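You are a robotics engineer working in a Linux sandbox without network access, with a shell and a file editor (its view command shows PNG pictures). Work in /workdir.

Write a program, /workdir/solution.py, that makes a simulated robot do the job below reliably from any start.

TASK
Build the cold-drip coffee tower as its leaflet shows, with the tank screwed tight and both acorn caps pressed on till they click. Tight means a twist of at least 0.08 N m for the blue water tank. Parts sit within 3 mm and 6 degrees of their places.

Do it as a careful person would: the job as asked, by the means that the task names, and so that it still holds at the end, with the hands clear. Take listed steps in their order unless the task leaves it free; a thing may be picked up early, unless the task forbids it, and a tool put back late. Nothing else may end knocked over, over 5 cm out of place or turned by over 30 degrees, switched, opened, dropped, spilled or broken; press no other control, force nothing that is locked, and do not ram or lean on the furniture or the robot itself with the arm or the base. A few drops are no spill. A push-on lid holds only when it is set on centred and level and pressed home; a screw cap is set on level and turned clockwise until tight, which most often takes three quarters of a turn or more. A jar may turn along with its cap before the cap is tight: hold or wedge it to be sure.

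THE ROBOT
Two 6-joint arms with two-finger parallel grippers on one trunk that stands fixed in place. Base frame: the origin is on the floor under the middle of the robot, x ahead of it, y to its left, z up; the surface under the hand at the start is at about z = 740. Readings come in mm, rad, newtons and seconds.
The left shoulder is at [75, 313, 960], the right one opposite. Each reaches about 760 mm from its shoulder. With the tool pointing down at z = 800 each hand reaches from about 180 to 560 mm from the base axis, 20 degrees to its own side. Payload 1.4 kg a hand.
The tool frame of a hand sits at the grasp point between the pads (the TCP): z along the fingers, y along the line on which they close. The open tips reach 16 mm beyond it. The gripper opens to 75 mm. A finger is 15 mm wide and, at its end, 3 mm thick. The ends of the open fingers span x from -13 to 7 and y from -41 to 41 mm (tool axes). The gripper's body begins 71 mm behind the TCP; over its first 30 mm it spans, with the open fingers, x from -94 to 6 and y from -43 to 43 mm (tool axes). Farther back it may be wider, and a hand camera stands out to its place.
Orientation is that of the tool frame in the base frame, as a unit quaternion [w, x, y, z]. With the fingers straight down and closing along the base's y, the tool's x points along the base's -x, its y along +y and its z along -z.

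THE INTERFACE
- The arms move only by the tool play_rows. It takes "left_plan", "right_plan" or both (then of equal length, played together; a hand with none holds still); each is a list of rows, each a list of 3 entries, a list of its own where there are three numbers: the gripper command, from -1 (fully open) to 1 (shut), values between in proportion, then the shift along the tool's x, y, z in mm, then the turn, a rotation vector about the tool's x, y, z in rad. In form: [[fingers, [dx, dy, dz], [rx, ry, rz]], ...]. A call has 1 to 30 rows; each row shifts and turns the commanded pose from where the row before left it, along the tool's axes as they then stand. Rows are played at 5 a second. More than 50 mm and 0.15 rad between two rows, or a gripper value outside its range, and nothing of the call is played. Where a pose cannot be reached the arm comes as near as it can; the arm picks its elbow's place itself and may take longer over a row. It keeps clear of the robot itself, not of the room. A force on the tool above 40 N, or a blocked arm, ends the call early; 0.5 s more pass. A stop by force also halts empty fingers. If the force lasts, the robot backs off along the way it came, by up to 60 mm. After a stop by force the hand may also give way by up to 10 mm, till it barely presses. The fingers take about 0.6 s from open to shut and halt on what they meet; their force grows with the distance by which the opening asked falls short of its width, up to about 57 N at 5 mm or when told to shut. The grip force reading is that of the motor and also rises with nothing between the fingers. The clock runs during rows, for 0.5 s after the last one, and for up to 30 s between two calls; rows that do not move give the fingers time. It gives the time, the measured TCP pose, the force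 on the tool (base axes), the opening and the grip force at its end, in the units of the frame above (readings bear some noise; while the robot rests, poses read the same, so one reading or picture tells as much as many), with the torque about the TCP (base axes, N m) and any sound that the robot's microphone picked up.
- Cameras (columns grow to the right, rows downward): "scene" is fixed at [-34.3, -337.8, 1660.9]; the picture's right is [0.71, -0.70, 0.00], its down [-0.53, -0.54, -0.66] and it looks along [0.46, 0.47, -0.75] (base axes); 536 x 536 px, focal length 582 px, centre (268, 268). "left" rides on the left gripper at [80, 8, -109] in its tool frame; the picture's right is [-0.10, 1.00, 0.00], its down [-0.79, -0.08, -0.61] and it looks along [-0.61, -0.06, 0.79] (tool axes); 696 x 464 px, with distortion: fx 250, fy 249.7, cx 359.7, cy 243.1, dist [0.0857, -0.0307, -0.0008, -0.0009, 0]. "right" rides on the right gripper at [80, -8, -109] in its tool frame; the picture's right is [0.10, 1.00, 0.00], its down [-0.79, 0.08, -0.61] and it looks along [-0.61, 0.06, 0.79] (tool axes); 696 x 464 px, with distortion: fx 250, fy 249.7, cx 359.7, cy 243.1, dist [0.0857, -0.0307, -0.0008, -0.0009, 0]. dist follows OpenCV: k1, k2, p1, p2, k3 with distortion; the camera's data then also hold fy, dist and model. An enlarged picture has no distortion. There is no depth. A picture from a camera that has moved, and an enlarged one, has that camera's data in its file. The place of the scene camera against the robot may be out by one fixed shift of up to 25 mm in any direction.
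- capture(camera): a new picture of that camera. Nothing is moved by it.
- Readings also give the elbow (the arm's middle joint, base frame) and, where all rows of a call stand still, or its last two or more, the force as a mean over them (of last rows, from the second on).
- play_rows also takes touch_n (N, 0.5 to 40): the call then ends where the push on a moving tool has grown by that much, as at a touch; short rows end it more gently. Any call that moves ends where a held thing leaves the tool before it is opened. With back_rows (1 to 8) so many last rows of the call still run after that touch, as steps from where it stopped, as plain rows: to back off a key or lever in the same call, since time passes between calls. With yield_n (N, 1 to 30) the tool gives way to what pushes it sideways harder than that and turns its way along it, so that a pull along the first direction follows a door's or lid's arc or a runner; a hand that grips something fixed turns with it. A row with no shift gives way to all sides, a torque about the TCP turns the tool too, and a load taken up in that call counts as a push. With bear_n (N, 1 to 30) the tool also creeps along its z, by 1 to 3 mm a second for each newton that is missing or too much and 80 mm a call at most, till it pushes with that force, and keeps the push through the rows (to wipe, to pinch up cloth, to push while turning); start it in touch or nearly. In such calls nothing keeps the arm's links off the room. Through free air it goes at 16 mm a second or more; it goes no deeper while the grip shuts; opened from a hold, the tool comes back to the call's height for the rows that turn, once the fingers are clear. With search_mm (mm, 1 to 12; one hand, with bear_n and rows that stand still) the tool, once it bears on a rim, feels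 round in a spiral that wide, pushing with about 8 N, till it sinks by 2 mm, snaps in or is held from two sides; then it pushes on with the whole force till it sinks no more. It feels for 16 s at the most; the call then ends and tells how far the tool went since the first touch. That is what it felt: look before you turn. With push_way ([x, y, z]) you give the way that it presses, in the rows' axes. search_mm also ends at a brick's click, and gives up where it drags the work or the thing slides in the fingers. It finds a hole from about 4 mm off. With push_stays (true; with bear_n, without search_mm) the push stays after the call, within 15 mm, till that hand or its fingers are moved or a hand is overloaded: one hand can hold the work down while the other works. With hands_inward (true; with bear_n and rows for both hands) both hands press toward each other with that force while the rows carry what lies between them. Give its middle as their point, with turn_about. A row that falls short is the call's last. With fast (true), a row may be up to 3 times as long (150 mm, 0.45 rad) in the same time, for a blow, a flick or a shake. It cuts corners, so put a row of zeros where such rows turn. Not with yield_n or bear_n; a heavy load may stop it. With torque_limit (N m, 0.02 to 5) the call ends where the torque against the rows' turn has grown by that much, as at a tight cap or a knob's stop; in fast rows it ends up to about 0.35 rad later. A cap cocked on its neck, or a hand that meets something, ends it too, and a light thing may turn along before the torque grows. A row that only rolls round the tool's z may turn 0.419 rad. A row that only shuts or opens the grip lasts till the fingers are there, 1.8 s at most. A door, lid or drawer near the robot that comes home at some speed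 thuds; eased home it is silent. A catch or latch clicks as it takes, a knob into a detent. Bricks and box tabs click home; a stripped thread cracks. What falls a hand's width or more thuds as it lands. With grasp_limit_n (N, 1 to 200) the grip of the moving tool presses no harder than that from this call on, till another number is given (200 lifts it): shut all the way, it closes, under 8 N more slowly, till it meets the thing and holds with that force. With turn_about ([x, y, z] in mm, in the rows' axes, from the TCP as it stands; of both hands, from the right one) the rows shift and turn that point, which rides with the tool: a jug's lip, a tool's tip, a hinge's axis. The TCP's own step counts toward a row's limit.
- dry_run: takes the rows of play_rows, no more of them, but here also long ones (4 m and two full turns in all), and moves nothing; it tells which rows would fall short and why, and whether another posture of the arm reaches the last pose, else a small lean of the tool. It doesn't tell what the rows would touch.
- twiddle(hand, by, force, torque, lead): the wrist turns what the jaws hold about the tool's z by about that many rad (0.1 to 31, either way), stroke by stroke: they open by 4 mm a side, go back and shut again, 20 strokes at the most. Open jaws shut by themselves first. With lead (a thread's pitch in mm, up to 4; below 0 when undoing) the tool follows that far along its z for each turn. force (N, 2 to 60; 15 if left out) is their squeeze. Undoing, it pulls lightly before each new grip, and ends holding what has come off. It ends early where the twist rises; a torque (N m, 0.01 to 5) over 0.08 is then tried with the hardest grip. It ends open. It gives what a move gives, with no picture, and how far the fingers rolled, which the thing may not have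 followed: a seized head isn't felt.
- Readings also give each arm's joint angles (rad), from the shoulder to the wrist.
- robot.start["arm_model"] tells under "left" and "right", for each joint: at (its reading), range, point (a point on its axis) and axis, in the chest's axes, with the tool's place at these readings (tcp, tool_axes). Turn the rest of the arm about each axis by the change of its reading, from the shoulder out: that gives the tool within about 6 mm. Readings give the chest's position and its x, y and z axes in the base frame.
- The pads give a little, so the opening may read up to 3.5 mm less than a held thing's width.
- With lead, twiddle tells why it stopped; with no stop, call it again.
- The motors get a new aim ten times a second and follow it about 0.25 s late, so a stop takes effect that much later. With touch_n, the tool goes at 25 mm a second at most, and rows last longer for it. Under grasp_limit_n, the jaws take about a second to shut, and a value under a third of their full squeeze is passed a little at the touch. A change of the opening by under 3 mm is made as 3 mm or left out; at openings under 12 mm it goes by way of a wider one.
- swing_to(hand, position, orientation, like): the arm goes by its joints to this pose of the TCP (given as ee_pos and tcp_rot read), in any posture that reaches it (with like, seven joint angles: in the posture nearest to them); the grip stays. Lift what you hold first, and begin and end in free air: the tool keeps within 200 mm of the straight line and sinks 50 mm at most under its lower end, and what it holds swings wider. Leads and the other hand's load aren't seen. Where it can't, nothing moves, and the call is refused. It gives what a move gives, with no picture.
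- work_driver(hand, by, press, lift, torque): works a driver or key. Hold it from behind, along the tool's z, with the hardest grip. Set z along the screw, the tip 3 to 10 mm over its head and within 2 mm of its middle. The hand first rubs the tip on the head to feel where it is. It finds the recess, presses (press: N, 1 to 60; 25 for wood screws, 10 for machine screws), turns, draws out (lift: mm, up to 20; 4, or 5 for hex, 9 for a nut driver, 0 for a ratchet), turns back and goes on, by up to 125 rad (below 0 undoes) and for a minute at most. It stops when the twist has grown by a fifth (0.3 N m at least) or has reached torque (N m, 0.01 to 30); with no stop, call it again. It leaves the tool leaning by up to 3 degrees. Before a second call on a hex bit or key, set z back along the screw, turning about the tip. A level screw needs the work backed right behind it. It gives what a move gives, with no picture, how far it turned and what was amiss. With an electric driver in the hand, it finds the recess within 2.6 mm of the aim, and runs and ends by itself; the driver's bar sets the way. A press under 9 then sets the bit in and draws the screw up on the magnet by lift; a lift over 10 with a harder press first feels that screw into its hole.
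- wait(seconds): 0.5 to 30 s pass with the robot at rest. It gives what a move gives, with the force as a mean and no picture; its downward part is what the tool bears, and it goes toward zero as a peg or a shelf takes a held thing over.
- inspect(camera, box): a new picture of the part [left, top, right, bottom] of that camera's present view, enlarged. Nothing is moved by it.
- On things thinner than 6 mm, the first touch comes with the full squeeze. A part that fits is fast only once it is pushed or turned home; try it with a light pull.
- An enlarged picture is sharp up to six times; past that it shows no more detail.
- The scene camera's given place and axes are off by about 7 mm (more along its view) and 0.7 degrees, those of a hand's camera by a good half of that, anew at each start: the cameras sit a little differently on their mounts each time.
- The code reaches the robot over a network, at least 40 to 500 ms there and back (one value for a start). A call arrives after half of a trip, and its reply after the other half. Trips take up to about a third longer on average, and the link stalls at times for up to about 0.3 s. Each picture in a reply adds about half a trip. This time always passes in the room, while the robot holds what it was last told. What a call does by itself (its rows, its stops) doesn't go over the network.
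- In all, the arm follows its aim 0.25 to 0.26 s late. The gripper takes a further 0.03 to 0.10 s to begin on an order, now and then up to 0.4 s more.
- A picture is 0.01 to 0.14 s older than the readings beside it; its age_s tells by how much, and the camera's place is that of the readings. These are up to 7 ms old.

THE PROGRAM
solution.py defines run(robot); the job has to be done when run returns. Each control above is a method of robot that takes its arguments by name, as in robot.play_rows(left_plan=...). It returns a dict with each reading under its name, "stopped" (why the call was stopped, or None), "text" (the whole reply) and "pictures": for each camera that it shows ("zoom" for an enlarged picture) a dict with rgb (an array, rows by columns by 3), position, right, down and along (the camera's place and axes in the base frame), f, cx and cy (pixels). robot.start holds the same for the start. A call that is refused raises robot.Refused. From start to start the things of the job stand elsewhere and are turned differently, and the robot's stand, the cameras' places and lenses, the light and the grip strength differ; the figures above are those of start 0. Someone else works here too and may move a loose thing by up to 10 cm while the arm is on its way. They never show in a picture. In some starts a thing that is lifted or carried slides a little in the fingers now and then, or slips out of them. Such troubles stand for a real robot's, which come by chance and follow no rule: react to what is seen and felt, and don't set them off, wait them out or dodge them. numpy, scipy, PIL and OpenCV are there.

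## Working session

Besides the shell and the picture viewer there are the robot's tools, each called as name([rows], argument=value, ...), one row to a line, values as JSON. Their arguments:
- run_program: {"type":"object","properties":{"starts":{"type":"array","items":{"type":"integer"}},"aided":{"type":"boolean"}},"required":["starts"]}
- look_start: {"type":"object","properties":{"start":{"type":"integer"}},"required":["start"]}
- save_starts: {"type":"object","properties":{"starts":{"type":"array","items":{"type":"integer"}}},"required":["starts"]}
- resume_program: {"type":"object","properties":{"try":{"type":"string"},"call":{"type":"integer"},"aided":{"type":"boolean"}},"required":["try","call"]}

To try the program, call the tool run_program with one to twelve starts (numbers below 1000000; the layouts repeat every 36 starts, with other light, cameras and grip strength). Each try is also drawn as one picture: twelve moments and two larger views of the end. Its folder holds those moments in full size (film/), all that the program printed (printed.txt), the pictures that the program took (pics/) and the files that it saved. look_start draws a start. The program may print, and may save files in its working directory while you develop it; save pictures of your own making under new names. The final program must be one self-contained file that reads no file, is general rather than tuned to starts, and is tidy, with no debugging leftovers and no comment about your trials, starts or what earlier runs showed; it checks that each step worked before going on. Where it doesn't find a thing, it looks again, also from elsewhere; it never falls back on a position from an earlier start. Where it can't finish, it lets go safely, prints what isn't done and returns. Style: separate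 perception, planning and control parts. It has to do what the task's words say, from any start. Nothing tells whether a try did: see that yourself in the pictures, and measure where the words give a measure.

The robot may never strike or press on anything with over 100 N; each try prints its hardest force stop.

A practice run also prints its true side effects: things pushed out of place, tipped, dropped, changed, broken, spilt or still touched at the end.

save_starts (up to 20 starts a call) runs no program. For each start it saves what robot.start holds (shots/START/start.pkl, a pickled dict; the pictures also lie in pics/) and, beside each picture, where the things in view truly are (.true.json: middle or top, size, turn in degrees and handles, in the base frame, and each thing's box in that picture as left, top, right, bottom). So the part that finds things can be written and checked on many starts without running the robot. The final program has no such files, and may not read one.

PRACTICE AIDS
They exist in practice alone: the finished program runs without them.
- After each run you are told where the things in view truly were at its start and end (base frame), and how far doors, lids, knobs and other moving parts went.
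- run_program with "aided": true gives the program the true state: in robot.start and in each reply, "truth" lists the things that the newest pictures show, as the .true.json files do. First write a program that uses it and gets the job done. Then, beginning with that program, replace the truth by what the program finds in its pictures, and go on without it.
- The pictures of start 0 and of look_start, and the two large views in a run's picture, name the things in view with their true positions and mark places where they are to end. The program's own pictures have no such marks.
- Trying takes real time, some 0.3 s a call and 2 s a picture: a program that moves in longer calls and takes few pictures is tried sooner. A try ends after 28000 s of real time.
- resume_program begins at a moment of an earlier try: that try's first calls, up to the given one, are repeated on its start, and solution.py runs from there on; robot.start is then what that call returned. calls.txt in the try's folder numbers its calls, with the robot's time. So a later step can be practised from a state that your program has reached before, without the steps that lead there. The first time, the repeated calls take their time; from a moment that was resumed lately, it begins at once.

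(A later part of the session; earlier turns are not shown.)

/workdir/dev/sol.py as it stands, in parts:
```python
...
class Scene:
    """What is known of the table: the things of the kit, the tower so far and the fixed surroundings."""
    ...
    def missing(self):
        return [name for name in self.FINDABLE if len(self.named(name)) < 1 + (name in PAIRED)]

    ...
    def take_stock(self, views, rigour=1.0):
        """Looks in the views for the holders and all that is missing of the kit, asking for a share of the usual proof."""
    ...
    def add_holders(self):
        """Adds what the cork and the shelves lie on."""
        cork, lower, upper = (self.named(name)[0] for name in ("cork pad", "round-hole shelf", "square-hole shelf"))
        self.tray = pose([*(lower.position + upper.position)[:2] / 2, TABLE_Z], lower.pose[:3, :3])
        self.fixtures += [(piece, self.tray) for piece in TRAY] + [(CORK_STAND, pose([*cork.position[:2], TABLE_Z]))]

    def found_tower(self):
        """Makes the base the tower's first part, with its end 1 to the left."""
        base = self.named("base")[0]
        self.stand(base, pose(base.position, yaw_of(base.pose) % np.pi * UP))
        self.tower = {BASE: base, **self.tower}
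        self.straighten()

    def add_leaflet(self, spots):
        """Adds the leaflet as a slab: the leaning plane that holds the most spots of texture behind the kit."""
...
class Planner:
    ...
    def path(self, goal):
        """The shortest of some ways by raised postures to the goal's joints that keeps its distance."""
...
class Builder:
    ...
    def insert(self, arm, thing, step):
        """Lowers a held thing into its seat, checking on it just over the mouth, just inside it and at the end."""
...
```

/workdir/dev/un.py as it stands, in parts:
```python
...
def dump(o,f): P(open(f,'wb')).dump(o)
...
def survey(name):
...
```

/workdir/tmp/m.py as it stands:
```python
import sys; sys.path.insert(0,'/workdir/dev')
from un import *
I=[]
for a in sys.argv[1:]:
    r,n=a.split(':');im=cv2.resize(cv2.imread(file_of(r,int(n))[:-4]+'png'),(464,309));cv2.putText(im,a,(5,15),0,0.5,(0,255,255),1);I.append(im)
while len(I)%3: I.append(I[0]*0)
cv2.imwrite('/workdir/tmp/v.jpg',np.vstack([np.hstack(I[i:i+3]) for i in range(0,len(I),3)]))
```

```bash
cd /workdir && python3 tmp/m.py $(for n in 537 542 545 546 556 557 573 574 578 579 610 611 621 622 645 646; do echo 109_start248:$n; done) && cp tmp/v.jpg tmp/v1.jpg && python3 tmp/m.py $(for n in 352 356 358 463 565 677 779 878; do echo 109_start253:$n; done) ; sed -n 350,368p runs/109_start253/calls.txt | tr '\n' ';'; sed -n 563,579p runs/109_start253/calls.txt | tr '\n' ';'; cat src/50*
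```

```text
350 470.1 s play_rows;351 473.6 s play_rows;352 473.7 s inspect;353 476.1 s play_rows;354 477.7 s play_rows;355 479.9 s play_rows;356 480.0 s inspect;357 485.7 s play_rows;358 485.8 s inspect;359 488.0 s play_rows;360 489.8 s play_rows;361 491.0 s play_rows;362 492.0 s play_rows;363 492.9 s play_rows;364 493.7 s play_rows;365 495.7 s play_rows;366 501.2 s play_rows;367 501.3 s inspect;368 503.5 s play_rows;563 874.4 s play_rows;564 879.6 s play_rows;565 879.7 s inspect;566 882.2 s play_rows;567 883.0 s play_rows;568 883.8 s play_rows;569 884.5 s play_rows;570 885.3 s play_rows;571 886.1 s play_rows;572 886.9 s play_rows;573 887.6 s play_rows;574 888.4 s play_rows;575 890.4 s play_rows;576 892.0 s wait;577 893.0 s play_rows;578 894.5 s wait;579 895.3 s play_rows;

# ======================================================================================
# Planning: grips, postures and paths that keep clear of the scene
# ======================================================================================

STANDOFF, LIFT = 55.0, 50.0


def backed_off(tool, distance=STANDOFF):
    return tool @ pose((0, 0, -distance))


def open_width(thing):
    return min(PARTS[thing.name].width + 2 * PARTS[thing.name].gap, FULL_OPENING)


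def tip_height(name, grip):
    """How high over a part's foot the fingertips end with a grip on it."""
    return min(apply(grip, FINGERS[side][0].skin + (0, side * PARTS[name].width / 2, 0))[:, 2].min() for side in FINGERS)


def drop_height(name, grip):
    """How far above its seat a part has to be let go because the fingers can't follow it."""
    return max(PARTS[name].rim + 1 - tip_height(name, grip), 0.0)


class Station(NamedTuple):
    """A place at which a thing is taken or let go."""
    frame: np.ndarray
    rise: float  # how far the thing goes straight up from there
    period: float = 0.0  # the thing may be turned there by multiples of this; 0 if any turn will do
    in_tower: bool = False
    swing: float = 0.0  # how far the hand has to turn the thing either way there, with the valve in and out of its hole

    def tools(self, tool, lifted):
        """The poses that the hand takes there, given the one in which it holds the thing lifted by some mm."""
        ends = [turned(tool, angle * UP, self.frame[:3, 3]) for angle in (self.swing, -self.swing) if angle]
        away = backed_off(tool, 0.7 * STANDOFF if self.in_tower else STANDOFF)
        return [tool, shifted(tool, (self.rise - lifted) * UP), away, *ends, *map(backed_off, ends),
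                *(shifted(end, (VALVE_LIFT + 6) * UP) for end in ends)]


def standing(thing):
    return Station(thing.pose, LIFT, PARTS[thing.name].period)


class Planner:
    """Plans for one hand in the scene as it stands; bodies to ignore are no obstacles."""
    LEAST_ROOM = 0.05
    WIDE_BERTH, ARM_MARGIN = 25.0, 35.0
    RAISED = np.array([-0.1, 1.35, 0.9])

    def __init__(self, scene, hand, ignore=()):
        self.scene, self.hand = scene, hand
        held = scene.held_by(hand)
        self.load = [apply(inverse(hand.pose) @ thing.pose, thing.shape.skin) for thing in held if thing not in ignore]
        self.obstacles = scene.fixtures + [(thing.shape, thing.pose) for thing in scene.things if thing not in (*held, *ignore)]
        other = scene.hands[OTHER[hand.name]]
        if other not in ignore:
            self.avoid(other)

    def avoid(self, hand, margin=ARM_MARGIN):
        self.obstacles += [(Padded(shape, margin), frame) for shape, frame in hand.solids()]

    def skin(self, joints, opening=None):
        """Points all over the arm and its load."""
        hand = self.hand.at(joints, opening)
        return np.vstack([apply(frame, shape.skin) for shape, frame in hand.solids()]
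                         + [apply(hand.pose, points) for points in self.load])

    def gaps(self, points, extra=()):
        """How far each point is from the nearest obstacle, up to a wide berth."""
        gaps = np.full(len(points), self.WIDE_BERTH)
        low, high = points.min(axis=0), points.max(axis=0)
        for shape, frame in [*self.obstacles, *extra]:
            centre = apply(frame, (shape.low + shape.high) / 2)
            half = np.abs(frame[:3, :3]) @ (shape.high - shape.low) / 2 + self.WIDE_BERTH
            if np.all(centre + half > low) and np.all(centre - half < high):
                near = np.nonzero(np.all(np.abs(points - centre) < half, axis=1))[0]
                gaps[near] = np.minimum(gaps[near], shape.distance(apply(inverse(frame), points[near])))
        return gaps

    def is_roomy(self, joints):
        return self.gaps(self.skin(joints)).min() >= self.WIDE_BERTH

    def strain(self, tools):
        """What it costs the arm to take all these poses, the more if it has had setbacks in them; infinite if it can't."""
        joints, rooms = zip(*map(self.hand.joints_for, tools))
        if min(rooms) < self.LEAST_ROOM:
            return np.inf
        wrist = 0.6 * (joints[0][4] - np.pi / 2) ** 2 + 0.25 * joints[0][5] ** 2
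        setbacks = sum(travel(joints - posture).min() < 60 for name, posture in self.scene.setbacks if name == self.hand.name)
        return 60 * max(0.22 - min(rooms), 0) ** 2 + wrist + 0.2 * setbacks ** 2

    def crowding(self, tool, opening, extra):
        """What it costs that the open hand comes near other things on its way to and from a pose; infinite if it touches."""
        cost = 0.0
        for distance, height in ((0, 0), (STANDOFF / 2, 0), (STANDOFF, 0), (0, LIFT / 2), (STANDOFF, LIFT / 2)):
            points = self.skin(self.hand.joints_for(shifted(backed_off(tool, distance), height * UP))[0], opening)
            wanted = np.clip(0.13 * (norm(points - apply(tool, PINCH)) - opening / 2), 1.5, 20)
            share = np.min(self.gaps(points, extra) / wanted)
            if share < 0.3:
                return np.inf
            cost = max(cost, 8 * max(1 - share, 0) ** 2)
        return cost

    def best_turn(self, thing, grip, station):
        """The cost and the tool's pose for the turn of a thing at a station that suits a grip best."""
        lifted = station.in_tower * (drop_height(thing.name, grip) + 1)
        frame = shifted(station.frame, lifted * UP)
        extra = [] if thing.parent is self.hand else [(thing.shape, frame)]
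        turns = np.arange(0, 6.28, station.period or 12 * DEG)
        tools = np.array([frame @ pose(turn=angle * UP) @ grip for angle in turns])
        tools = tools[solve_joints(self.hand.name, tools)[1] > -0.15]
        strains = [self.strain(station.tools(tool, lifted)) for tool in tools]
        best = (np.inf, None)
        for index in np.argsort(strains):
            if strains[index] < best[0]:
                cost = strains[index] + self.crowding(tools[index], open_width(thing), extra)
                best = min(best, (cost, tools[index]), key=lambda option: option[0])
        return best

    def best_grip(self, thing, source, destination=None):
        """The tool's pose for taking a thing at one station so that it can be brought to another; None if there is none."""
        best = (np.inf, None)
        for cost, grip in sorted(grips_for(thing.name), key=lambda option: option[0]):
            if cost < best[0]:
                taking, tool = self.best_turn(thing, grip, source)
                cost += taking
                if destination and cost < best[0]:
                    cost += self.best_turn(thing, grip, destination)[0]
                best = min(best, (cost, tool), key=lambda option: option[0])
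        return best[1]

    def free_spots(self, thing, rest):
        """Stations on the table with room for a thing in a resting pose, the roomiest and nearest to the left arm first."""
        yaws = np.arange(4) * np.pi / 2 if turn_period(thing.shape, tilt_of(rest)) > np.pi else [0]
        spots = np.array(list(itertools.product(range(360, 600, 20), range(-140, 640, 20), [TABLE_Z + 8.0])))
        room = np.min([shape.distance(apply(inverse(frame), spots)) for shape, frame in self.obstacles[1:]], axis=0)
        room -= norm(apply(rest, thing.shape.skin) * LEVEL).max()
        merits = np.minimum(room, 40) - 0.1 * norm(spots - SHOULDER["left"]) - 0.1 * norm(spots - thing.position)
        return [Station(pose(spots[index] - 8 * UP, yaw * UP) @ rest, LIFT)
                for index in np.argsort(-merits)[:40:len(yaws)] if room[index] > 12 for yaw in yaws]

    def moves(self, thing, stations):
        """Ways to bring a thing to one of some stations: the tool's pose for taking it, and the station."""
        grips = all_round_grips(thing.name) if thing.fallen else grips_for(thing.name)
        takings = [(cost, grip, *self.best_turn(thing, grip, standing(thing))) for cost, grip in grips]
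        for station in stations:
            options = [(cost + taking + self.best_turn(thing, grip, station)[0], tool)
                       for cost, grip, taking, tool in takings if tool is not None]
            tool = min([(np.inf, None), *options], key=lambda option: option[0])[1]
            if tool is not None:
                yield tool, station

    def hook(self, shelf, pull):
        """The pose in which the shut fingertips reach into a shelf's middle hole to draw it along; None if there is none."""
        best = (np.inf, None)
        for tilt, swing in itertools.product(np.arange(20, 56, 5) * DEG, np.arange(-30, 31, 10) * DEG):
            tool = tool_pose(shelf.position + 3 * UP, tilt, bearing(self.hand.name, shelf.position) + swing) @ pose((-5, 0, -16))
            cost = self.strain([tool, shifted(tool, 30 * UP), shifted(tool, pull)]) + tilt ** 2
            if cost < best[0]:
                cost += sum(self.crowding(shifted(tool, share * pull), 0, []) for share in (0, 0.5, 1))
                best = min(best, (cost, tool), key=lambda option: option[0])
        return best[1]

    def path(self, goal):
        """The shortest of some ways by raised postures to the goal's joints that keeps its distance."""
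        ends = (self.hand.joints, goal)
        tips = [forward(self.hand.name, joints)[:3, 3] for joints in ends]
        slack = [self.gaps(self.skin(joints)).min() for joints in ends]

        @functools.cache
        def margin(first, last):
            least = np.inf
            for joints in np.linspace(first, last, int(travel(np.subtract(last, first)) / 25) + 2):
                tip = forward(self.hand.name, joints)[:3, 3]
                wanted = min(self.WIDE_BERTH, *(0.7 * gap - 1 + 0.15 * norm(tip - end) for gap, end in zip(slack, tips)))
                least = min(least, self.gaps(self.skin(joints)).min() - wanted)
                if least < -10:
                    break
            return least

        def detours(joints):
            raised = np.r_[joints[0], self.RAISED, joints[4:]]
            lifted, room = solve_joints(self.hand.name, shifted(forward(self.hand.name, joints), (-40, 0, 200)))
            return ([joints + share * (raised - joints) for share in (0, 0.25, 0.55, 1)]
                    + [joints - [0, angle, 0, 0, 0, 0] for angle in (0.1, 0.22, 0.4)]
                    + ([lifted] if room > self.LEAST_ROOM else []))

        routes = [[ends[0], first, last, goal] for first, last in itertools.product(*map(detours, ends))]
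        best = (-10.0, None)
        for route in sorted(routes, key=lambda route: sum(map(travel, np.diff(route, axis=0)))):
            least = min(margin(tuple(first), tuple(last)) for first, last in zip(route, route[1:]))
            best = max(best, (least, route[1:]), key=lambda option: option[0])
            if least >= 0:
                break
        return best[1]

    def watch_post(self, points, screens, other_eye):
        """The joints from which this hand's camera best sees the points, across the sight of another eye."""
        centre, options = points.mean(axis=0), []
        swings, dips = np.arange(-60, 61, 15) * DEG, np.array([15, 28, 40]) * DEG
        for swing, dip, distance in itertools.product(swings, dips, (270, 340, 430, 510, 600)):
            heading = bearing(self.hand.name, centre) + swing
            eye = centre - distance * tool_pose(centre, np.pi / 2 - dip, heading)[:3, 2]
            tool = tool_pose(eye, 57 * DEG - dip, heading) @ pose(-self.hand.mount[:3, 3])
            alike = unit(eye - centre) @ unit(other_eye - centre)
            cost = self.strain([tool]) + 3 * alike ** 2 + distance / 300 - dip
            if np.isfinite(cost):
                options.append((cost + 4 * hidden(points, eye, screens).mean(), self.hand.joints_for(tool)[0]))
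        options.sort(key=lambda option: option[0])
        return next((joints for _, joints in options if self.is_roomy(joints)), None)


def grips_for(name):
    """Ways to hold a part: what each costs, and the tool's pose in the part's frame.

    The jaws close level, but a board may also be pinched by two opposite edges, with the hand leaning across it.
    """
    part, board = PARTS[name], isinstance(SHAPES[name], Plate)
    tilts, sides = (np.arange(-45, 46, 15), (1, -1)) if board else (np.arange(10, 81, 5), (1,))
    headings = np.arange(0, part.period, 15 * DEG) if part.period and not board else [0.0]
    for tilt, side, heading, (rank, tips) in itertools.product(tilts * DEG, sides, headings, enumerate(part.tips)):
        grip = pose(turn=(side * part.leans[rank] * DEG, 0, 0)) @ tool_pose((0, 0, 0), tilt, heading) @ pose(-PINCH)
        yield 1.5 * tilt ** 2 + 0.4 * rank, shifted(grip, (tips - tip_height(name, grip)) * UP)


def all_round_grips(name):
    """Ways to hold a fallen part from any side, as given by grips_for."""
    for tilt, (rank, height) in itertools.product(np.arange(-180, 180, 15) * DEG, enumerate((4, 1, -2))):
        yield rank, tool_pose((PARTS[name].tips[0] + height) * UP, tilt, 0) @ pose(-PINCH)
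```

View /workdir/tmp/v1.jpg

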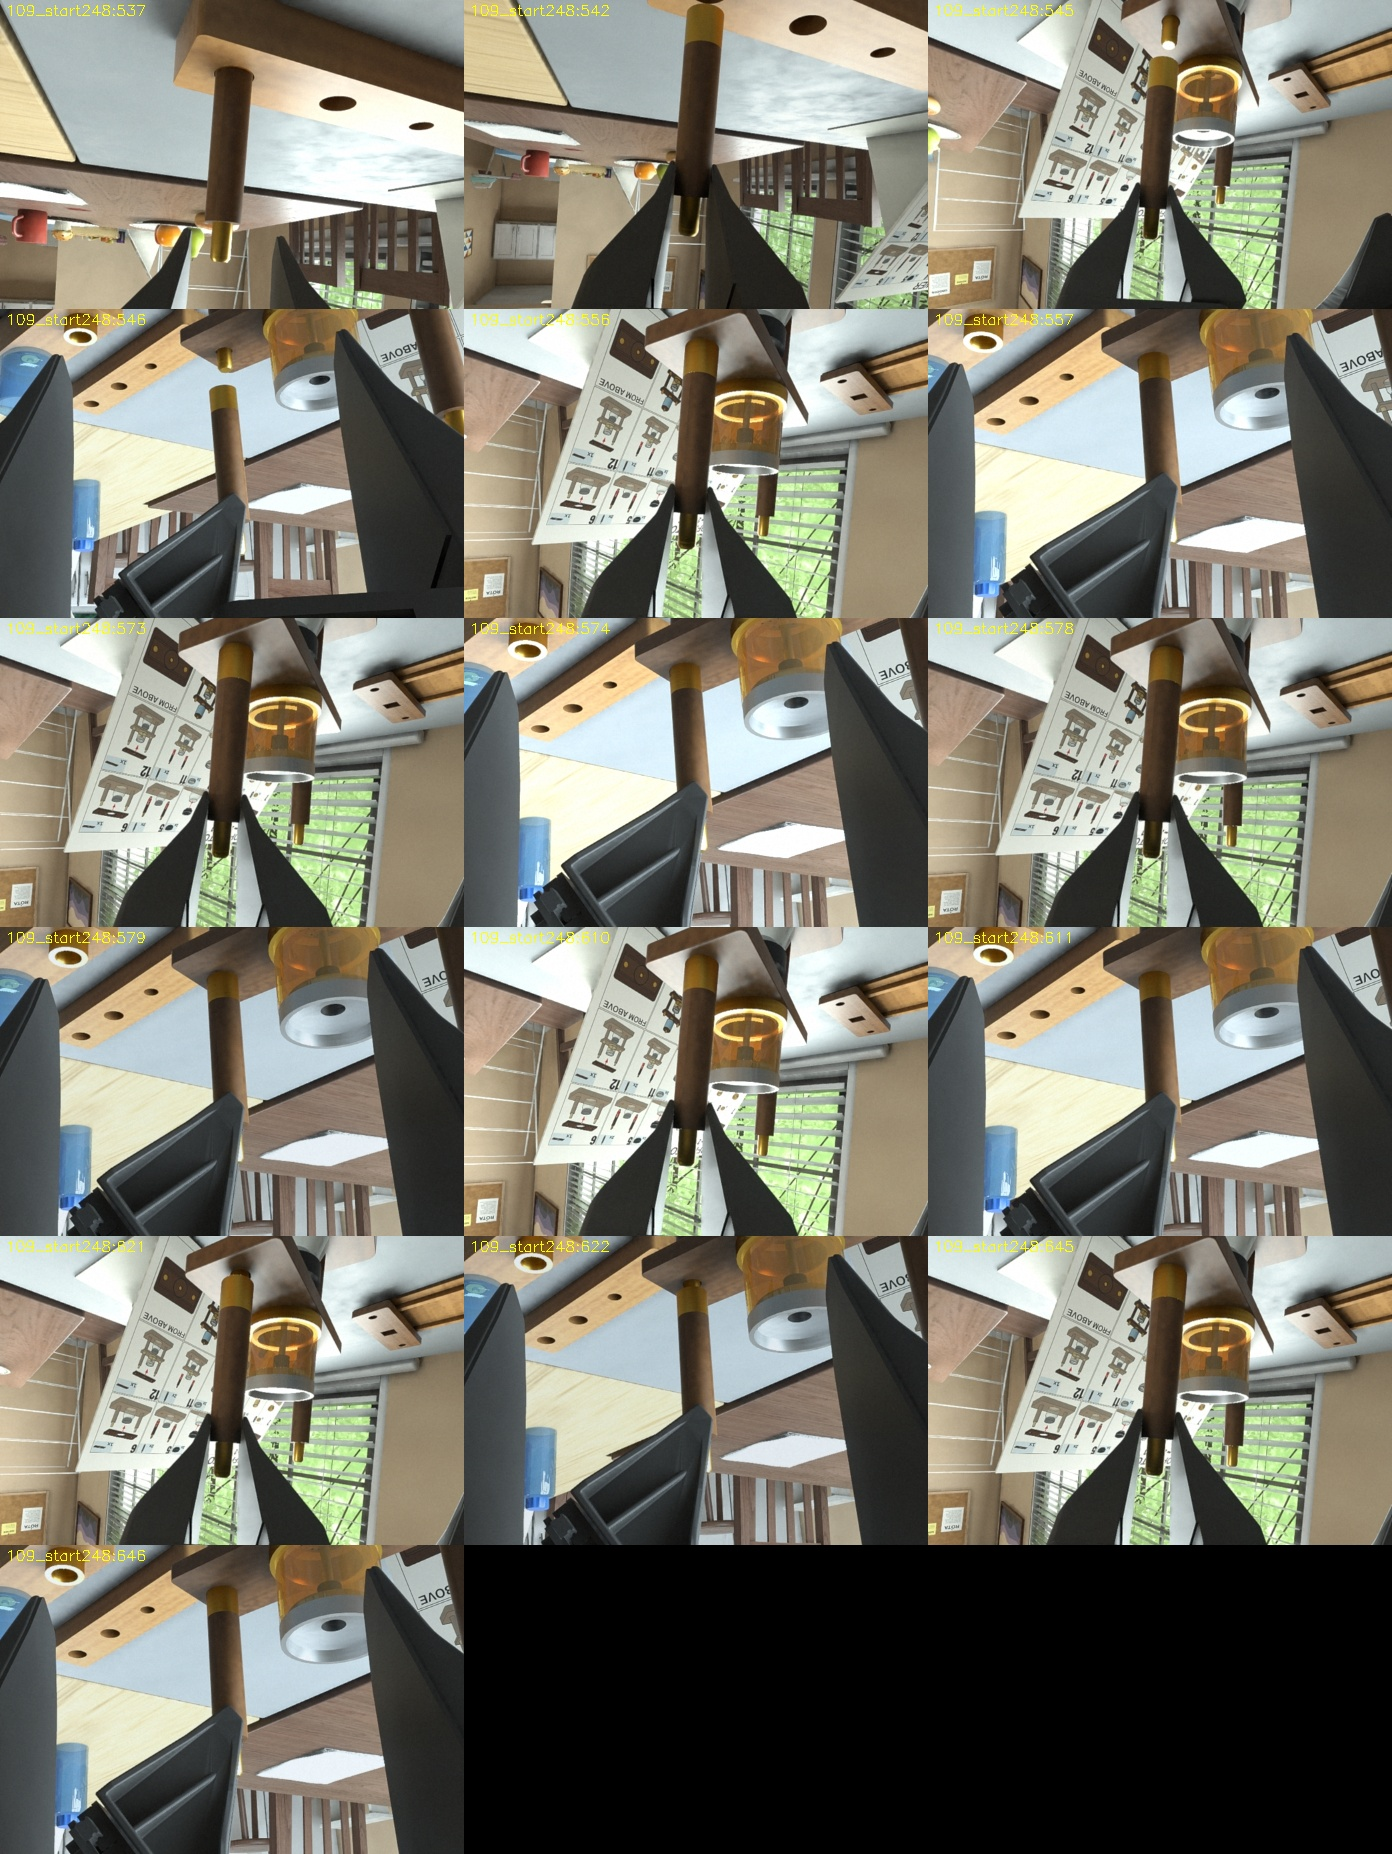

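View /workdir/tmp/v.jpg

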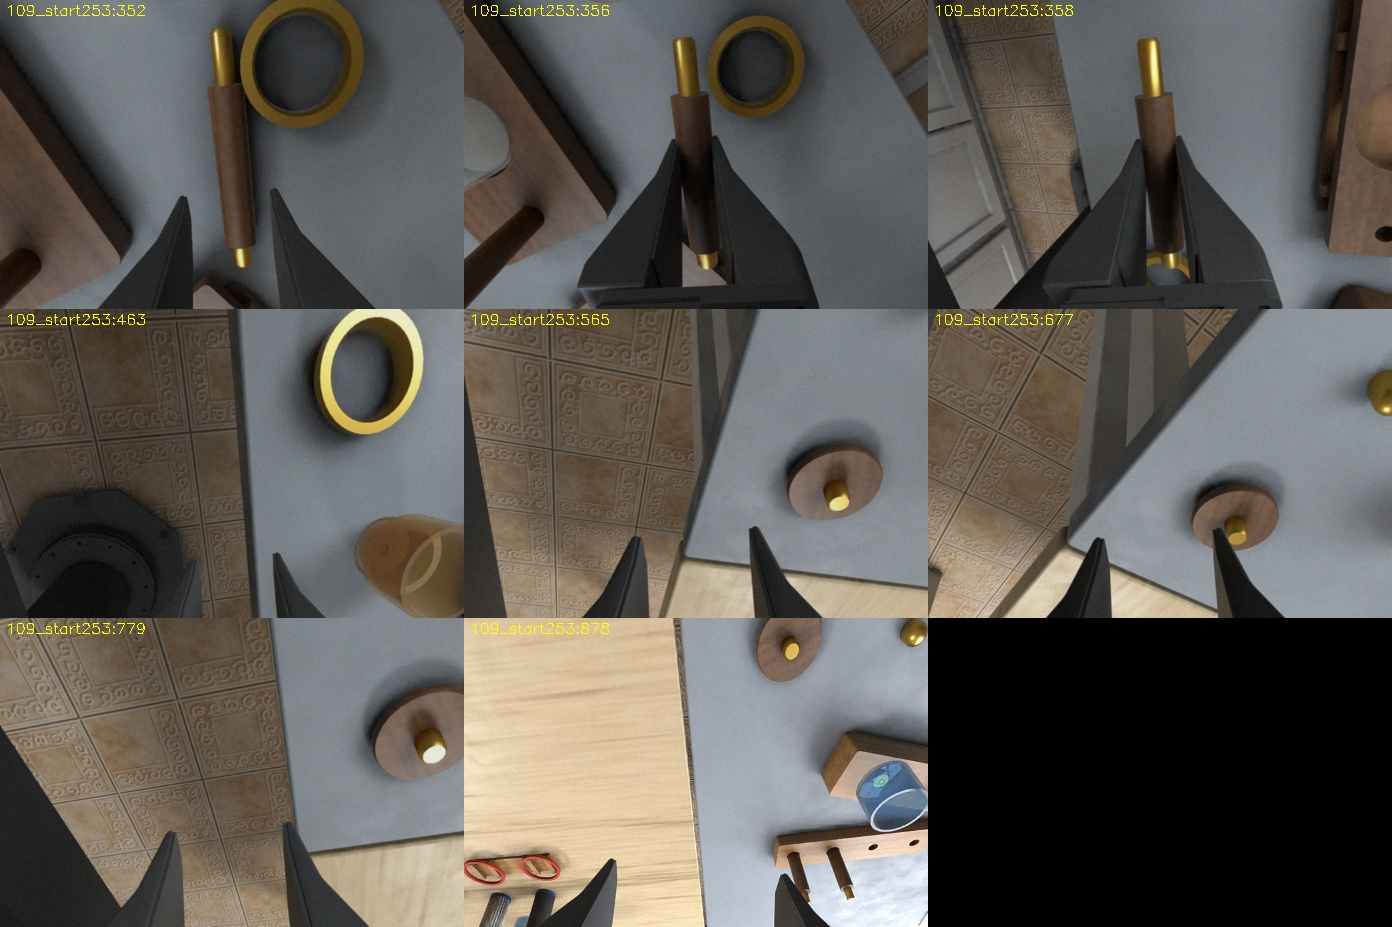

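```bash
cd /workdir && nproc && cat src/43* && sed -n 1,140p src/20* && grep -n "class Body" -A62 src/40*
```

```text
2


class Finder:
    """Proposes places for shapes from maps of the edges that many views agree on at each height."""
    CELL, LEVEL = 1.25, 3.0
    MOST_POINTS, MOST_PROPOSALS = 150, 100

    def __init__(self, views, low, high):
        self.views, self.low = views, np.array(low, float)
        self.size = tuple(int(span / self.CELL) for span in np.subtract(high, low))
        self.masks = [view.free_of_gripper() for view in views]
        self.maps = {}

    def edge_map(self, level):
        if level not in self.maps:
            total, weight = 0.0, 0.3
            for view, mask in zip(self.views, self.masks):
                camera = inverse(view.camera)
                lens = np.array([[view.focal, 0, view.centre[0]], [0, view.focal, view.centre[1]], [0, 0, 1]])
                warp = lens @ np.c_[camera[:3, :2] * self.CELL, apply(camera, [*self.low, level * self.LEVEL])]
                image, seen = (cv2.warpPerspective(source, warp, self.size, flags=cv2.INTER_LINEAR | cv2.WARP_INVERSE_MAP)
                               for source in (view.image, mask))
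                eye = view.camera[:3, 3] - [*self.low, level * self.LEVEL]
                x, y = (((np.arange(self.size[k]) * self.CELL - eye[k]) / eye[2]).astype(np.float32) for k in (0, 1))
                share = cv2.erode(seen, np.ones((7, 7), np.uint8)) / (1 + (x ** 2 + y[:, None] ** 2) ** 2)
                total = total + edge_field(image, 2 * Outline.FAINTEST) * share[..., None]
                weight = weight + share
            self.maps[level] = (127 * total.transpose(2, 0, 1) / weight).astype(np.int8, order="C")
        return self.maps[level] * np.float32(1 / 127)

    def merits(self, rows):
        """For each cell, how well the edge rows (point and tangent about the origin) lie on the maps there."""
        half, (width, height) = int(np.abs(rows[:, :2]).max() / self.CELL) + 1, self.size
        levels, total = np.rint(rows[:, 2] / self.LEVEL), np.zeros((height, width), np.float32)
        for level in np.unique(levels):
            some = rows[levels == level]
            layers = [cv2.copyMakeBorder(layer, *[half] * 4, cv2.BORDER_CONSTANT) for layer in self.edge_map(level)]
            for (x, y), weights in zip(np.rint(some[:, :2] / self.CELL).astype(int) + half, -doubled(some[:, 3:5])):
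                for layer, weight in zip(layers, weights):
                    cv2.scaleAdd(layer[y:y + height, x:x + width], float(weight), total, total)
        return total / len(rows)

    def vacant(self, floor, solids):
        """For each cell, whether none of the solids takes up the room just over a floor there."""
        spots = np.array(list(itertools.product(*(np.arange(2, count, 4) * self.CELL for count in self.size), [floor + 2])))
        gaps = np.min([shape.distance(apply(inverse(frame), spots + [*self.low, 0])) for shape, frame in solids], axis=0)
        return cv2.resize(gaps.reshape(len(range(2, self.size[0], 4)), -1).T, self.size) > 0

    def propose(self, shape, tilt, floor, solids):
        """Poses of a shape that rests at a tilt on a floor of some height, the likeliest first; a fallen one shuns the solids."""
        rest, rows = resting(shape, tilt, floor), shape.top_edges(self.CELL)
        if tilt:
            eye = apply(inverse(rest), (floor + 600) * UP)
            rows = shape.edges(eye, self.CELL)
            rows = rows[~hidden(rows[:, :3], eye, [(shape, np.eye(4))])]
        rows = rows[np.linspace(0, len(rows) - 1, min(len(rows), self.MOST_POINTS)).astype(int)]
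        best, yaws = np.full(self.size[::-1], -1.0), np.zeros(self.size[::-1])
        for yaw in np.arange(0, turn_period(shape, tilt) + 1e-6, 3.5 / norm(apply(rest, shape.skin) * LEVEL).max()):
            frame = pose(turn=yaw * UP) @ rest
            merits = self.merits(np.c_[apply(frame, rows[:, :3]), rows[:, 3:] @ frame[:3, :3].T])
            yaws[merits > best] = yaw
            best = np.maximum(best, merits)
        best = best * self.vacant(floor, solids) if tilt else best
        for _ in range(self.MOST_PROPOSALS):
            cell = cv2.minMaxLoc(best)[3]
            yield pose([*(self.low + np.multiply(cell, self.CELL)), 0], yaws[cell[::-1]] * UP) @ rest
            cv2.circle(best, cell, int(shape.height / 4) if tilt else 5, -1, -1)


# ======================================================================================
# Shapes: each gives a signed distance and the edges that a camera sees on it
# ======================================================================================

def circle(radius, height, step, centre=(0, 0), start=0.0, sweep=2 * np.pi):
    """Rows of point and tangent along a level arc."""
    count = max(int(radius * sweep / step), int(2 * sweep))
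    angle = start + (np.arange(count) + 0.5) * sweep / count
    cos, sin, zero = np.cos(angle), np.sin(angle), np.zeros(count)
    return np.c_[centre[0] + radius * cos, centre[1] + radius * sin, zero + height, -sin, cos, zero]


def segment(first, last, step):
    """Rows of point and tangent along a straight line."""
    span = np.subtract(last, first)
    count = max(int(norm(span) / step), 1)
    share = (np.arange(count)[:, None] + 0.5) / count
    return np.c_[first + share * span, np.tile(unit(span), (count, 1))]


def box_distance(*excesses):
    excess = np.stack(excesses, axis=-1)
    return norm(np.maximum(excess, 0)) + np.minimum(excess.max(axis=-1), 0)


class Lathe:
    """A solid of revolution about z; the profile lists (radius, height) counter-clockwise.

    The rims are those corners of the profile that stand out when it is seen from above.
    """
    CELL = 0.25

    def __init__(self, profile, rims=(), clear=False):
        self.profile, self.rims, self.clear = np.array(profile, float), rims, clear
        self.radius, self.height = self.profile.max(axis=0)
        self.low = np.array([-self.radius, -self.radius, 0])
        self.high = np.array([self.radius, self.radius, self.height])
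        spans = np.roll(self.profile, -1, axis=0) - self.profile
        self.normals = unit(np.c_[spans[:, 1], -spans[:, 0]])
        stations = [corner + share * span for corner, span in zip(self.profile, spans)
                    for share in np.arange(0, 1, 10 / norm(span))]
        self.skin = np.vstack([circle(radius, height, 10)[:, :3] for radius, height in stations if radius > 0])
        grid = np.stack(np.meshgrid(np.arange(0, self.radius + 1, self.CELL),
                                    np.arange(0, self.height + 1, self.CELL), indexing="ij"), axis=-1) + 1e-6
        self.table = np.full(grid.shape[:2], np.inf)
        inside = np.zeros(grid.shape[:2], bool)
        for corner, span in zip(self.profile, spans):
            offset = grid - corner
            if corner[0] > 0 or span[0] > 0:
                share = np.clip(offset @ span / (span @ span), 0, 1)
                self.table = np.minimum(self.table, norm(offset - share[..., None] * span))
            if span[1]:
                share = offset[..., 1] / span[1]
                inside ^= (share > 0) & (share < 1) & (offset[..., 0] < share * span[0])
        self.table[inside] *= -1

    def distance(self, points):
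        radius, height = np.hypot(points[..., 0], points[..., 1]), points[..., 2]
        near_radius, near_height = np.minimum(radius, self.radius), np.clip(height, 0, self.height)
        inner = self.table[np.rint(near_radius / self.CELL).astype(int), np.rint(near_height / self.CELL).astype(int)]
        outer = np.hypot(radius - near_radius, height - near_height)
        return np.where(outer > 0, np.hypot(outer, inner), inner)

    def top_edges(self, step):
        return np.vstack([circle(*self.profile[index], step) for index in self.rims])

    def edges(self, eye, step):
        eye_radius, eye_angle = np.hypot(eye[0], eye[1]) + 1e-9, np.arctan2(eye[1], eye[0])
        rows = []
        for index, (radius, height) in enumerate(self.profile):
            before, after = self.normals[index - 1], self.normals[index]
            end = self.profile[(index + 1) % len(self.profile)]
            if radius > 0:
                ring = circle(radius, height, step)
                sight = np.c_[ring[:, :2] @ eye[:2] / radius - radius, eye[2] - ring[:, 2]]
                faces = (sight @ before > 0).astype(int) + (sight @ after > 0)
                crease = before @ after < (0.8 if max(before[1], after[1]) > 0.99 else 0.6)
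                rows.append(ring[(faces == 1) | ((faces == 2) & crease)])
            if after[0] > 0.05:
                cos = (radius - after[1] * (eye[2] - height) / after[0]) / eye_radius
                for angle in eye_angle + np.arccos(cos) * np.array([-1, 1]) if abs(cos) < 1 else ():
                    out = np.array([np.cos(angle), np.sin(angle), 0])
                    rows.append(segment(radius * out + height * UP, end[0] * out + end[1] * UP, step))
        return np.vstack(rows)


class Plate:
    """A board with rounded corners; holes lie along x as (x, half width, depth, is square)."""
    clear = False

    def __init__(self, length, width, height, corner, holes=()):
        self.height, self.corner, self.holes = height, corner, holes
        self.high = np.array([length / 2, width / 2, height])
        self.low = self.high * [-1, -1, 0]
        self.radius = norm(self.high[:2])
        self.skin = np.vstack([self.rim(0.0, 10), self.rim(height, 10)])[:, :3]

    def distance(self, points):
        x, y, z = np.moveaxis(points, -1, 0)
        inner = self.high[:2] - self.corner
        rim = box_distance(np.abs(x) - inner[0], np.abs(y) - inner[1]) - self.corner
        result = box_distance(rim, np.abs(z - self.height / 2) - self.height / 2)
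        for centre, half, depth, square in self.holes:
            wall = half - (np.maximum(np.abs(x - centre), np.abs(y)) if square else np.hypot(x - centre, y))
            result = np.maximum(result, wall if depth >= self.height else np.minimum(wall, z - self.height + depth))
        return result

    def rim(self, height, step):
        rows = []
        centres = (self.high[:2] - self.corner) * np.array([[1, 1], [-1, 1], [-1, -1], [1, -1]])
        for quarter, centre in enumerate(centres):
            angle = quarter * np.pi / 2
            out = self.corner * np.array([np.cos(angle), np.sin(angle)])
            rows.append(circle(self.corner, height, step, centre, angle, np.pi / 2))
            rows.append(segment([*(centres[quarter - 1] + out), height], [*(centre + out), height], step))
        return np.vstack(rows)

    def top_edges(self, step):
        rows = [self.rim(self.height, 1.5 * step)]
        for centre, half, _, square in self.holes:
            if square:
                corners = [[centre + x * half, y * half, self.height] for x, y in ((1, 1), (-1, 1), (-1, -1), (1, -1))]
                rows += [segment(corners[k - 1], corners[k], step) for k in range(4)]
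            else:
                rows.append(circle(half, self.height, step, (centre, 0)))
        return np.vstack(rows)

    def edges(self, eye, step):
        foot = self.rim(0.0, 3 * step)
        facing = np.sum(np.cross(foot[:, 3:], UP) * (eye - foot[:, :3]), axis=1) > 0
        return np.vstack([self.top_edges(step), foot[facing]])


class Convex:
    """The convex hull of some corners, with points strewn over its skin."""
    clear = False

    def __init__(self, corners, step=9.0):
7:class Body:
8-    """Something that rests on a parent, off its resting pose by deviation (in units of its spread)."""
9-
10-    def __init__(self, name="", shape=None):
11-        self.name, self.shape = name, shape
12-        self.parent, self.rest, self.spread, self.deviation = None, np.eye(4), np.zeros((6, 6)), np.zeros(6)
13-
14-    def settle(self, frame, spread, parent=None, axes=None):
15-        """Rests it at a pose; the spread (3 in mm, 3 in degrees) holds in its own axes, or in those given."""
16-        self.parent, self.deviation = parent, np.zeros(6)
17-        self.rest = inverse(parent.pose) @ frame if parent else frame
18-        self.spread = np.diag(np.multiply(spread, [1, 1, 1, DEG, DEG, DEG]))
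19-        if axes is not None:
20-            self.spread = adjoint(inverse(frame) @ axes) @ self.spread
21-
22-    def lay(self, frame, doubt):
23-        """Rests it on a level surface as near to a pose as it can rest, with a doubt (mm, degrees) as to where."""
24-        frame = with_tilt(frame, nearest_rest(self.name, tilt_of(frame)))
25-        spread = (doubt, doubt, 0.5, 0, 0, doubt * bool(turn_period(self.shape, tilt_of(frame))))
26-        self.settle(frame, spread, axes=pose(apply(frame, self.shape.height / 2 * UP)))
27-
28-    @property
29-    def pose(self):
30-        step = self.spread @ self.deviation
31-        local = self.rest @ pose(step[:3], step[3:])
32-        return self.parent.pose @ local if self.parent else local
33-
34-    @property
35-    def position(self):
36-        return self.pose[:3, 3]
37-
38-    @property
39-    def fallen(self):
40-        return tilt_of(self.pose) > 20 * DEG
41-
42-    def twists(self):
43-        """The twist about the base origin that each unit of deviation gives."""
44-        return adjoint(self.pose) @ self.spread
45-
46-    def lineage(self):
47-        return [self] + (self.parent.lineage() if self.parent else [])
48-
49-
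50-class Hand(Body):
51-    """Where a tool truly is: on its stand, by the joint readings plus their offsets, sag under weight and play."""
52-    PLAY = np.array([0.12, 0.08, 0.08, 0.13, 0.13, 0.13]) * DEG
53-    WEIGHT_CENTRE = (-35.0, 0.0, -100.0)
54-    MOST_ELBOW_ERROR = 9.6 * DEG
55-
56-    def __init__(self, name, start):
57-        super().__init__(name)
58-        self.spread = np.diag(self.PLAY)
59-        self.stand, self.offsets, self.sag, self.lens = np.zeros(6), np.zeros(6), np.zeros(6), 1.0
60-        self.read(start)
61-        picture = start["pictures"][name]
62-        axes = Rotation.from_matrix(np.c_[picture["right"], picture["down"], picture["along"]]).as_matrix()
63-        self.mount = inverse(forward(name, self.joints)) @ pose(picture["position"], axes)
64-
65-    def read(self, reply):
66-        turn = Rotation.from_quat(np.roll(reply[f"{self.name}_tcp_rot"], -1)).as_matrix()
67-        self.joints = solve_joints(self.name, pose(reply[f"{self.name}_ee_pos"], turn))[0]
68-        self.opening, self.squeeze = reply[f"{self.name}_width"], reply[f"{self.name}_grip_force"]
69-
```

```bash
cd /workdir && cat > tmp/d253.py <<'E'
import sys,time; sys.path.insert(0,'/workdir/dev')
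from un import *
name=sys.argv[1];t=time.time()
hands,near,spots,nominal=survey(name);S=Scene(hands);S.add_leaflet(spots);S.take_stock(near);S.add_holders();S.found_tower()
dump((S,nominal),'/workdir/tmp/S%s.pkl'%name[-3:]);print(name,S.missing(),time.time()-t)
E
(OMP_NUM_THREADS=1 timeout 200 python3 tmp/d253.py 109_start253 > tmp/o253.txt 2>&1 &) ; (OMP_NUM_THREADS=1 timeout 200 python3 tmp/d253.py 109_start248 > tmp/o248.txt 2>&1 &) ; cat dev/data.py | head -40; grep -n "class Hand" -A75 src/40*; cat dev/ed.py
```

```text
import sys,os; sys.path.insert(0,'/workdir/dev')
os.environ['OPENBLAS_NUM_THREADS']='1'
from sol import *
import lib0,pickle,time
cv2.setNumThreads(1)
def pic(p): return dict(p,rgb=cv2.imread(p['file'])[...,::-1])
def survey_data(run):
    L=lib0.load(run);hands={h:Hand(h,L[0]['r']) for h in HANDS};wide=[];near=[];truth={}
    for e in L:
        for t in e['r'].get('truth',[]) or []: truth[(t['name'],*t['centre'])]=t
        if 'left_ee_pos' in e['r']:
            for h in hands.values(): h.read(e['r'])
        if e['name']=='inspect' and len(near)<20:
            p=pic(e['r']['pictures']['zoom'])
            if e['kw']['box'][0]==0: wide.append(View(p,copy.copy(hands[e['kw']['camera']])))
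            else: near.append(View(p,wide[-1].hand))
    return hands,wide,near,list(truth.values())
def calibrated(s):
    run=f'runs/008_start{s}';_,wide,near,truth=survey_data(run);hands,P,X=pickle.load(open(run+'/cal.pkl','rb'))
    for a,b,p in zip(wide,near,P): a.hand=b.hand=p
    return hands,wide,near,truth,X
TRUE={'base':'tower base','carafe':'small carafe','funnel':'carafe funnel','collar':'brass collar','cup':'amber brew cup','filter':'stemmed filter','dish':'drip dish','valve':'drip valve','lid':'tank lid','tank':'blue water tank'}
def draw(view,outlines,scale=1,crop=None):
    im=np.ascontiguousarray(view.image[...,::-1]);o=np.zeros(2);P=[(a.project()[0],a.matches()) for a in outlines if a.view is view]
    if crop and P:
        u=np.vstack([p for p,_ in P]);c=(u.min(0)+u.max(0))/2;scale=crop/(np.ptp(u,axis=0).max()*1.2+8);o=crop/2-scale*c
        im=cv2.warpAffine(im,np.c_[np.eye(2)*scale,o],(crop,crop),flags=cv2.INTER_CUBIC)
    for p,m in P:
        for a,k in zip(p*scale+o,m): cv2.circle(im,(int(a[0]*16),int(a[1]*16)),14,(0,255,0) if k else (0,0,255),-1,cv2.LINE_AA,4)
    return im
50:class Hand(Body):
51-    """Where a tool truly is: on its stand, by the joint readings plus their offsets, sag under weight and play."""
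52-    PLAY = np.array([0.12, 0.08, 0.08, 0.13, 0.13, 0.13]) * DEG
53-    WEIGHT_CENTRE = (-35.0, 0.0, -100.0)
54-    MOST_ELBOW_ERROR = 9.6 * DEG
55-
56-    def __init__(self, name, start):
57-        super().__init__(name)
58-        self.spread = np.diag(self.PLAY)
59-        self.stand, self.offsets, self.sag, self.lens = np.zeros(6), np.zeros(6), np.zeros(6), 1.0
60-        self.read(start)
61-        picture = start["pictures"][name]
62-        axes = Rotation.from_matrix(np.c_[picture["right"], picture["down"], picture["along"]]).as_matrix()
63-        self.mount = inverse(forward(name, self.joints)) @ pose(picture["position"], axes)
64-
65-    def read(self, reply):
66-        turn = Rotation.from_quat(np.roll(reply[f"{self.name}_tcp_rot"], -1)).as_matrix()
67-        self.joints = solve_joints(self.name, pose(reply[f"{self.name}_ee_pos"], turn))[0]
68-        self.opening, self.squeeze = reply[f"{self.name}_width"], reply[f"{self.name}_grip_force"]
69-
70-    def levers(self, joints):
71-        """The lever (m) of the gripper's weight about each joint."""
72-        tool, points, axes = chain(self.name, joints)
73-        return np.cross(apply(tool, self.WEIGHT_CENTRE) - points, axes)[:, 2] / 1000
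74-
75-    def error(self, joints):
76-        """True joint angles less read ones."""
77-        return self.offsets + self.sag * self.levers(joints) + self.spread @ self.deviation
78-
79-    @property
80-    def true_joints(self):
81-        return self.joints + self.error(self.joints)
82-
83-    def lengthwise(self, joints):
84-        """How far each shift and turn of the stand moves the shoulder along a nearly straight arm."""
85-        pitch, yaw = joints[1] + (joints[2] - STRAIGHT_ELBOW) / 2, -SIDE[self.name] * joints[0]
86-        x, y, z = np.sin(pitch) * np.cos(yaw), np.sin(pitch) * np.sin(yaw), np.cos(pitch)
87-        return np.array([x, y, z, *(SHOULDER[self.name] @ [[0, -z, y], [z, 0, -x], [-y, x, 0]])])
88-
89-    def share(self, joints, way=1):
90-        """How much of the stand's shift and turn holds at read joints (way 1) or true ones (-1); less as the arm stretches."""
91-        shift = way * self.lengthwise(joints) @ self.stand
92-        bends = np.maximum(joints[2] - STRAIGHT_ELBOW - np.array([0, np.sign(shift) * self.MOST_ELBOW_ERROR]), 0)
93-        most = (UPPER_ARM + FOREARM_SPAN) * np.ptp(np.cos(bends / 2))
94-        return most / abs(shift) if abs(shift) > most else 1.0
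95-
96-    def footing(self, joints, way=1):
97-        return pose(*(self.share(joints, way) * self.stand).reshape(2, 3))
98-
99-    def stand_twists(self):
100-        """How the tool moves with each shift and turn of its stand."""
101-        share, lengthwise = self.share(self.joints), self.lengthwise(self.joints)
102-        return share * (np.eye(6) - np.outer(self.stand, lengthwise) / (lengthwise @ self.stand)) if share < 1 else np.eye(6)
103-
104-    @property
105-    def pose(self):
106-        return self.footing(self.joints) @ forward(self.name, self.true_joints)
107-
108-    def joint_twists(self):
109-        _, points, axes = chain(self.name, self.true_joints)
110-        return adjoint(self.footing(self.joints)) @ np.vstack([np.cross(points, axes).T, axes.T])
111-
112-    def twists(self):
113-        return self.joint_twists() @ self.spread
114-
115-    def jacobian(self, point):
116-        """How a point that rides with the tool moves with the joints."""
117-        twists = self.joint_twists()
118-        return twists[:3] + np.cross(twists[3:].T, apply(self.pose, point)).T
119-
120-    def pieces(self, opening):
121-        """The gripper's solids in tool axes."""
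122-        fingers = [(piece, pose((0, side * opening / 2, 0))) for side in FINGERS for piece in FINGERS[side]]
123-        return fingers + [(piece, np.eye(4)) for piece in PALM] + [(CAMERA_CASE, self.mount)]
124-
125-    def solids(self):
def sub(f,a,b):
    import glob
    f=glob.glob('/workdir/src/'+f+'*')[0] if '/' not in f else f
    s=open(f).read();assert s.count(a)==1,(f,a,s.count(a));open(f,'w').write(s.replace(a,b))
def redef(f,head,new):
    """replace the def/class that starts with head (with its indentation)"""
    import glob,re
    f=glob.glob('/workdir/src/'+f+'*')[0] if '/' not in f else f
    L=open(f).read().split('\n');I=[i for i,l in enumerate(L) if l.startswith(head)];assert len(I)==1,(f,head,I)
    i=I[0];ind=len(head)-len(head.lstrip());j=i+1
    while j<len(L) and (not L[j].strip() or len(L[j])-len(L[j].lstrip())>ind): j+=1
    while not L[j-1].strip(): j-=1
    if not new:
        while j<len(L)-1 and not L[j].strip(): j+=1
    open(f,'w').write('\n'.join(L[:i]+(new.strip('\n').split('\n') if new else [])+L[j:]))
```

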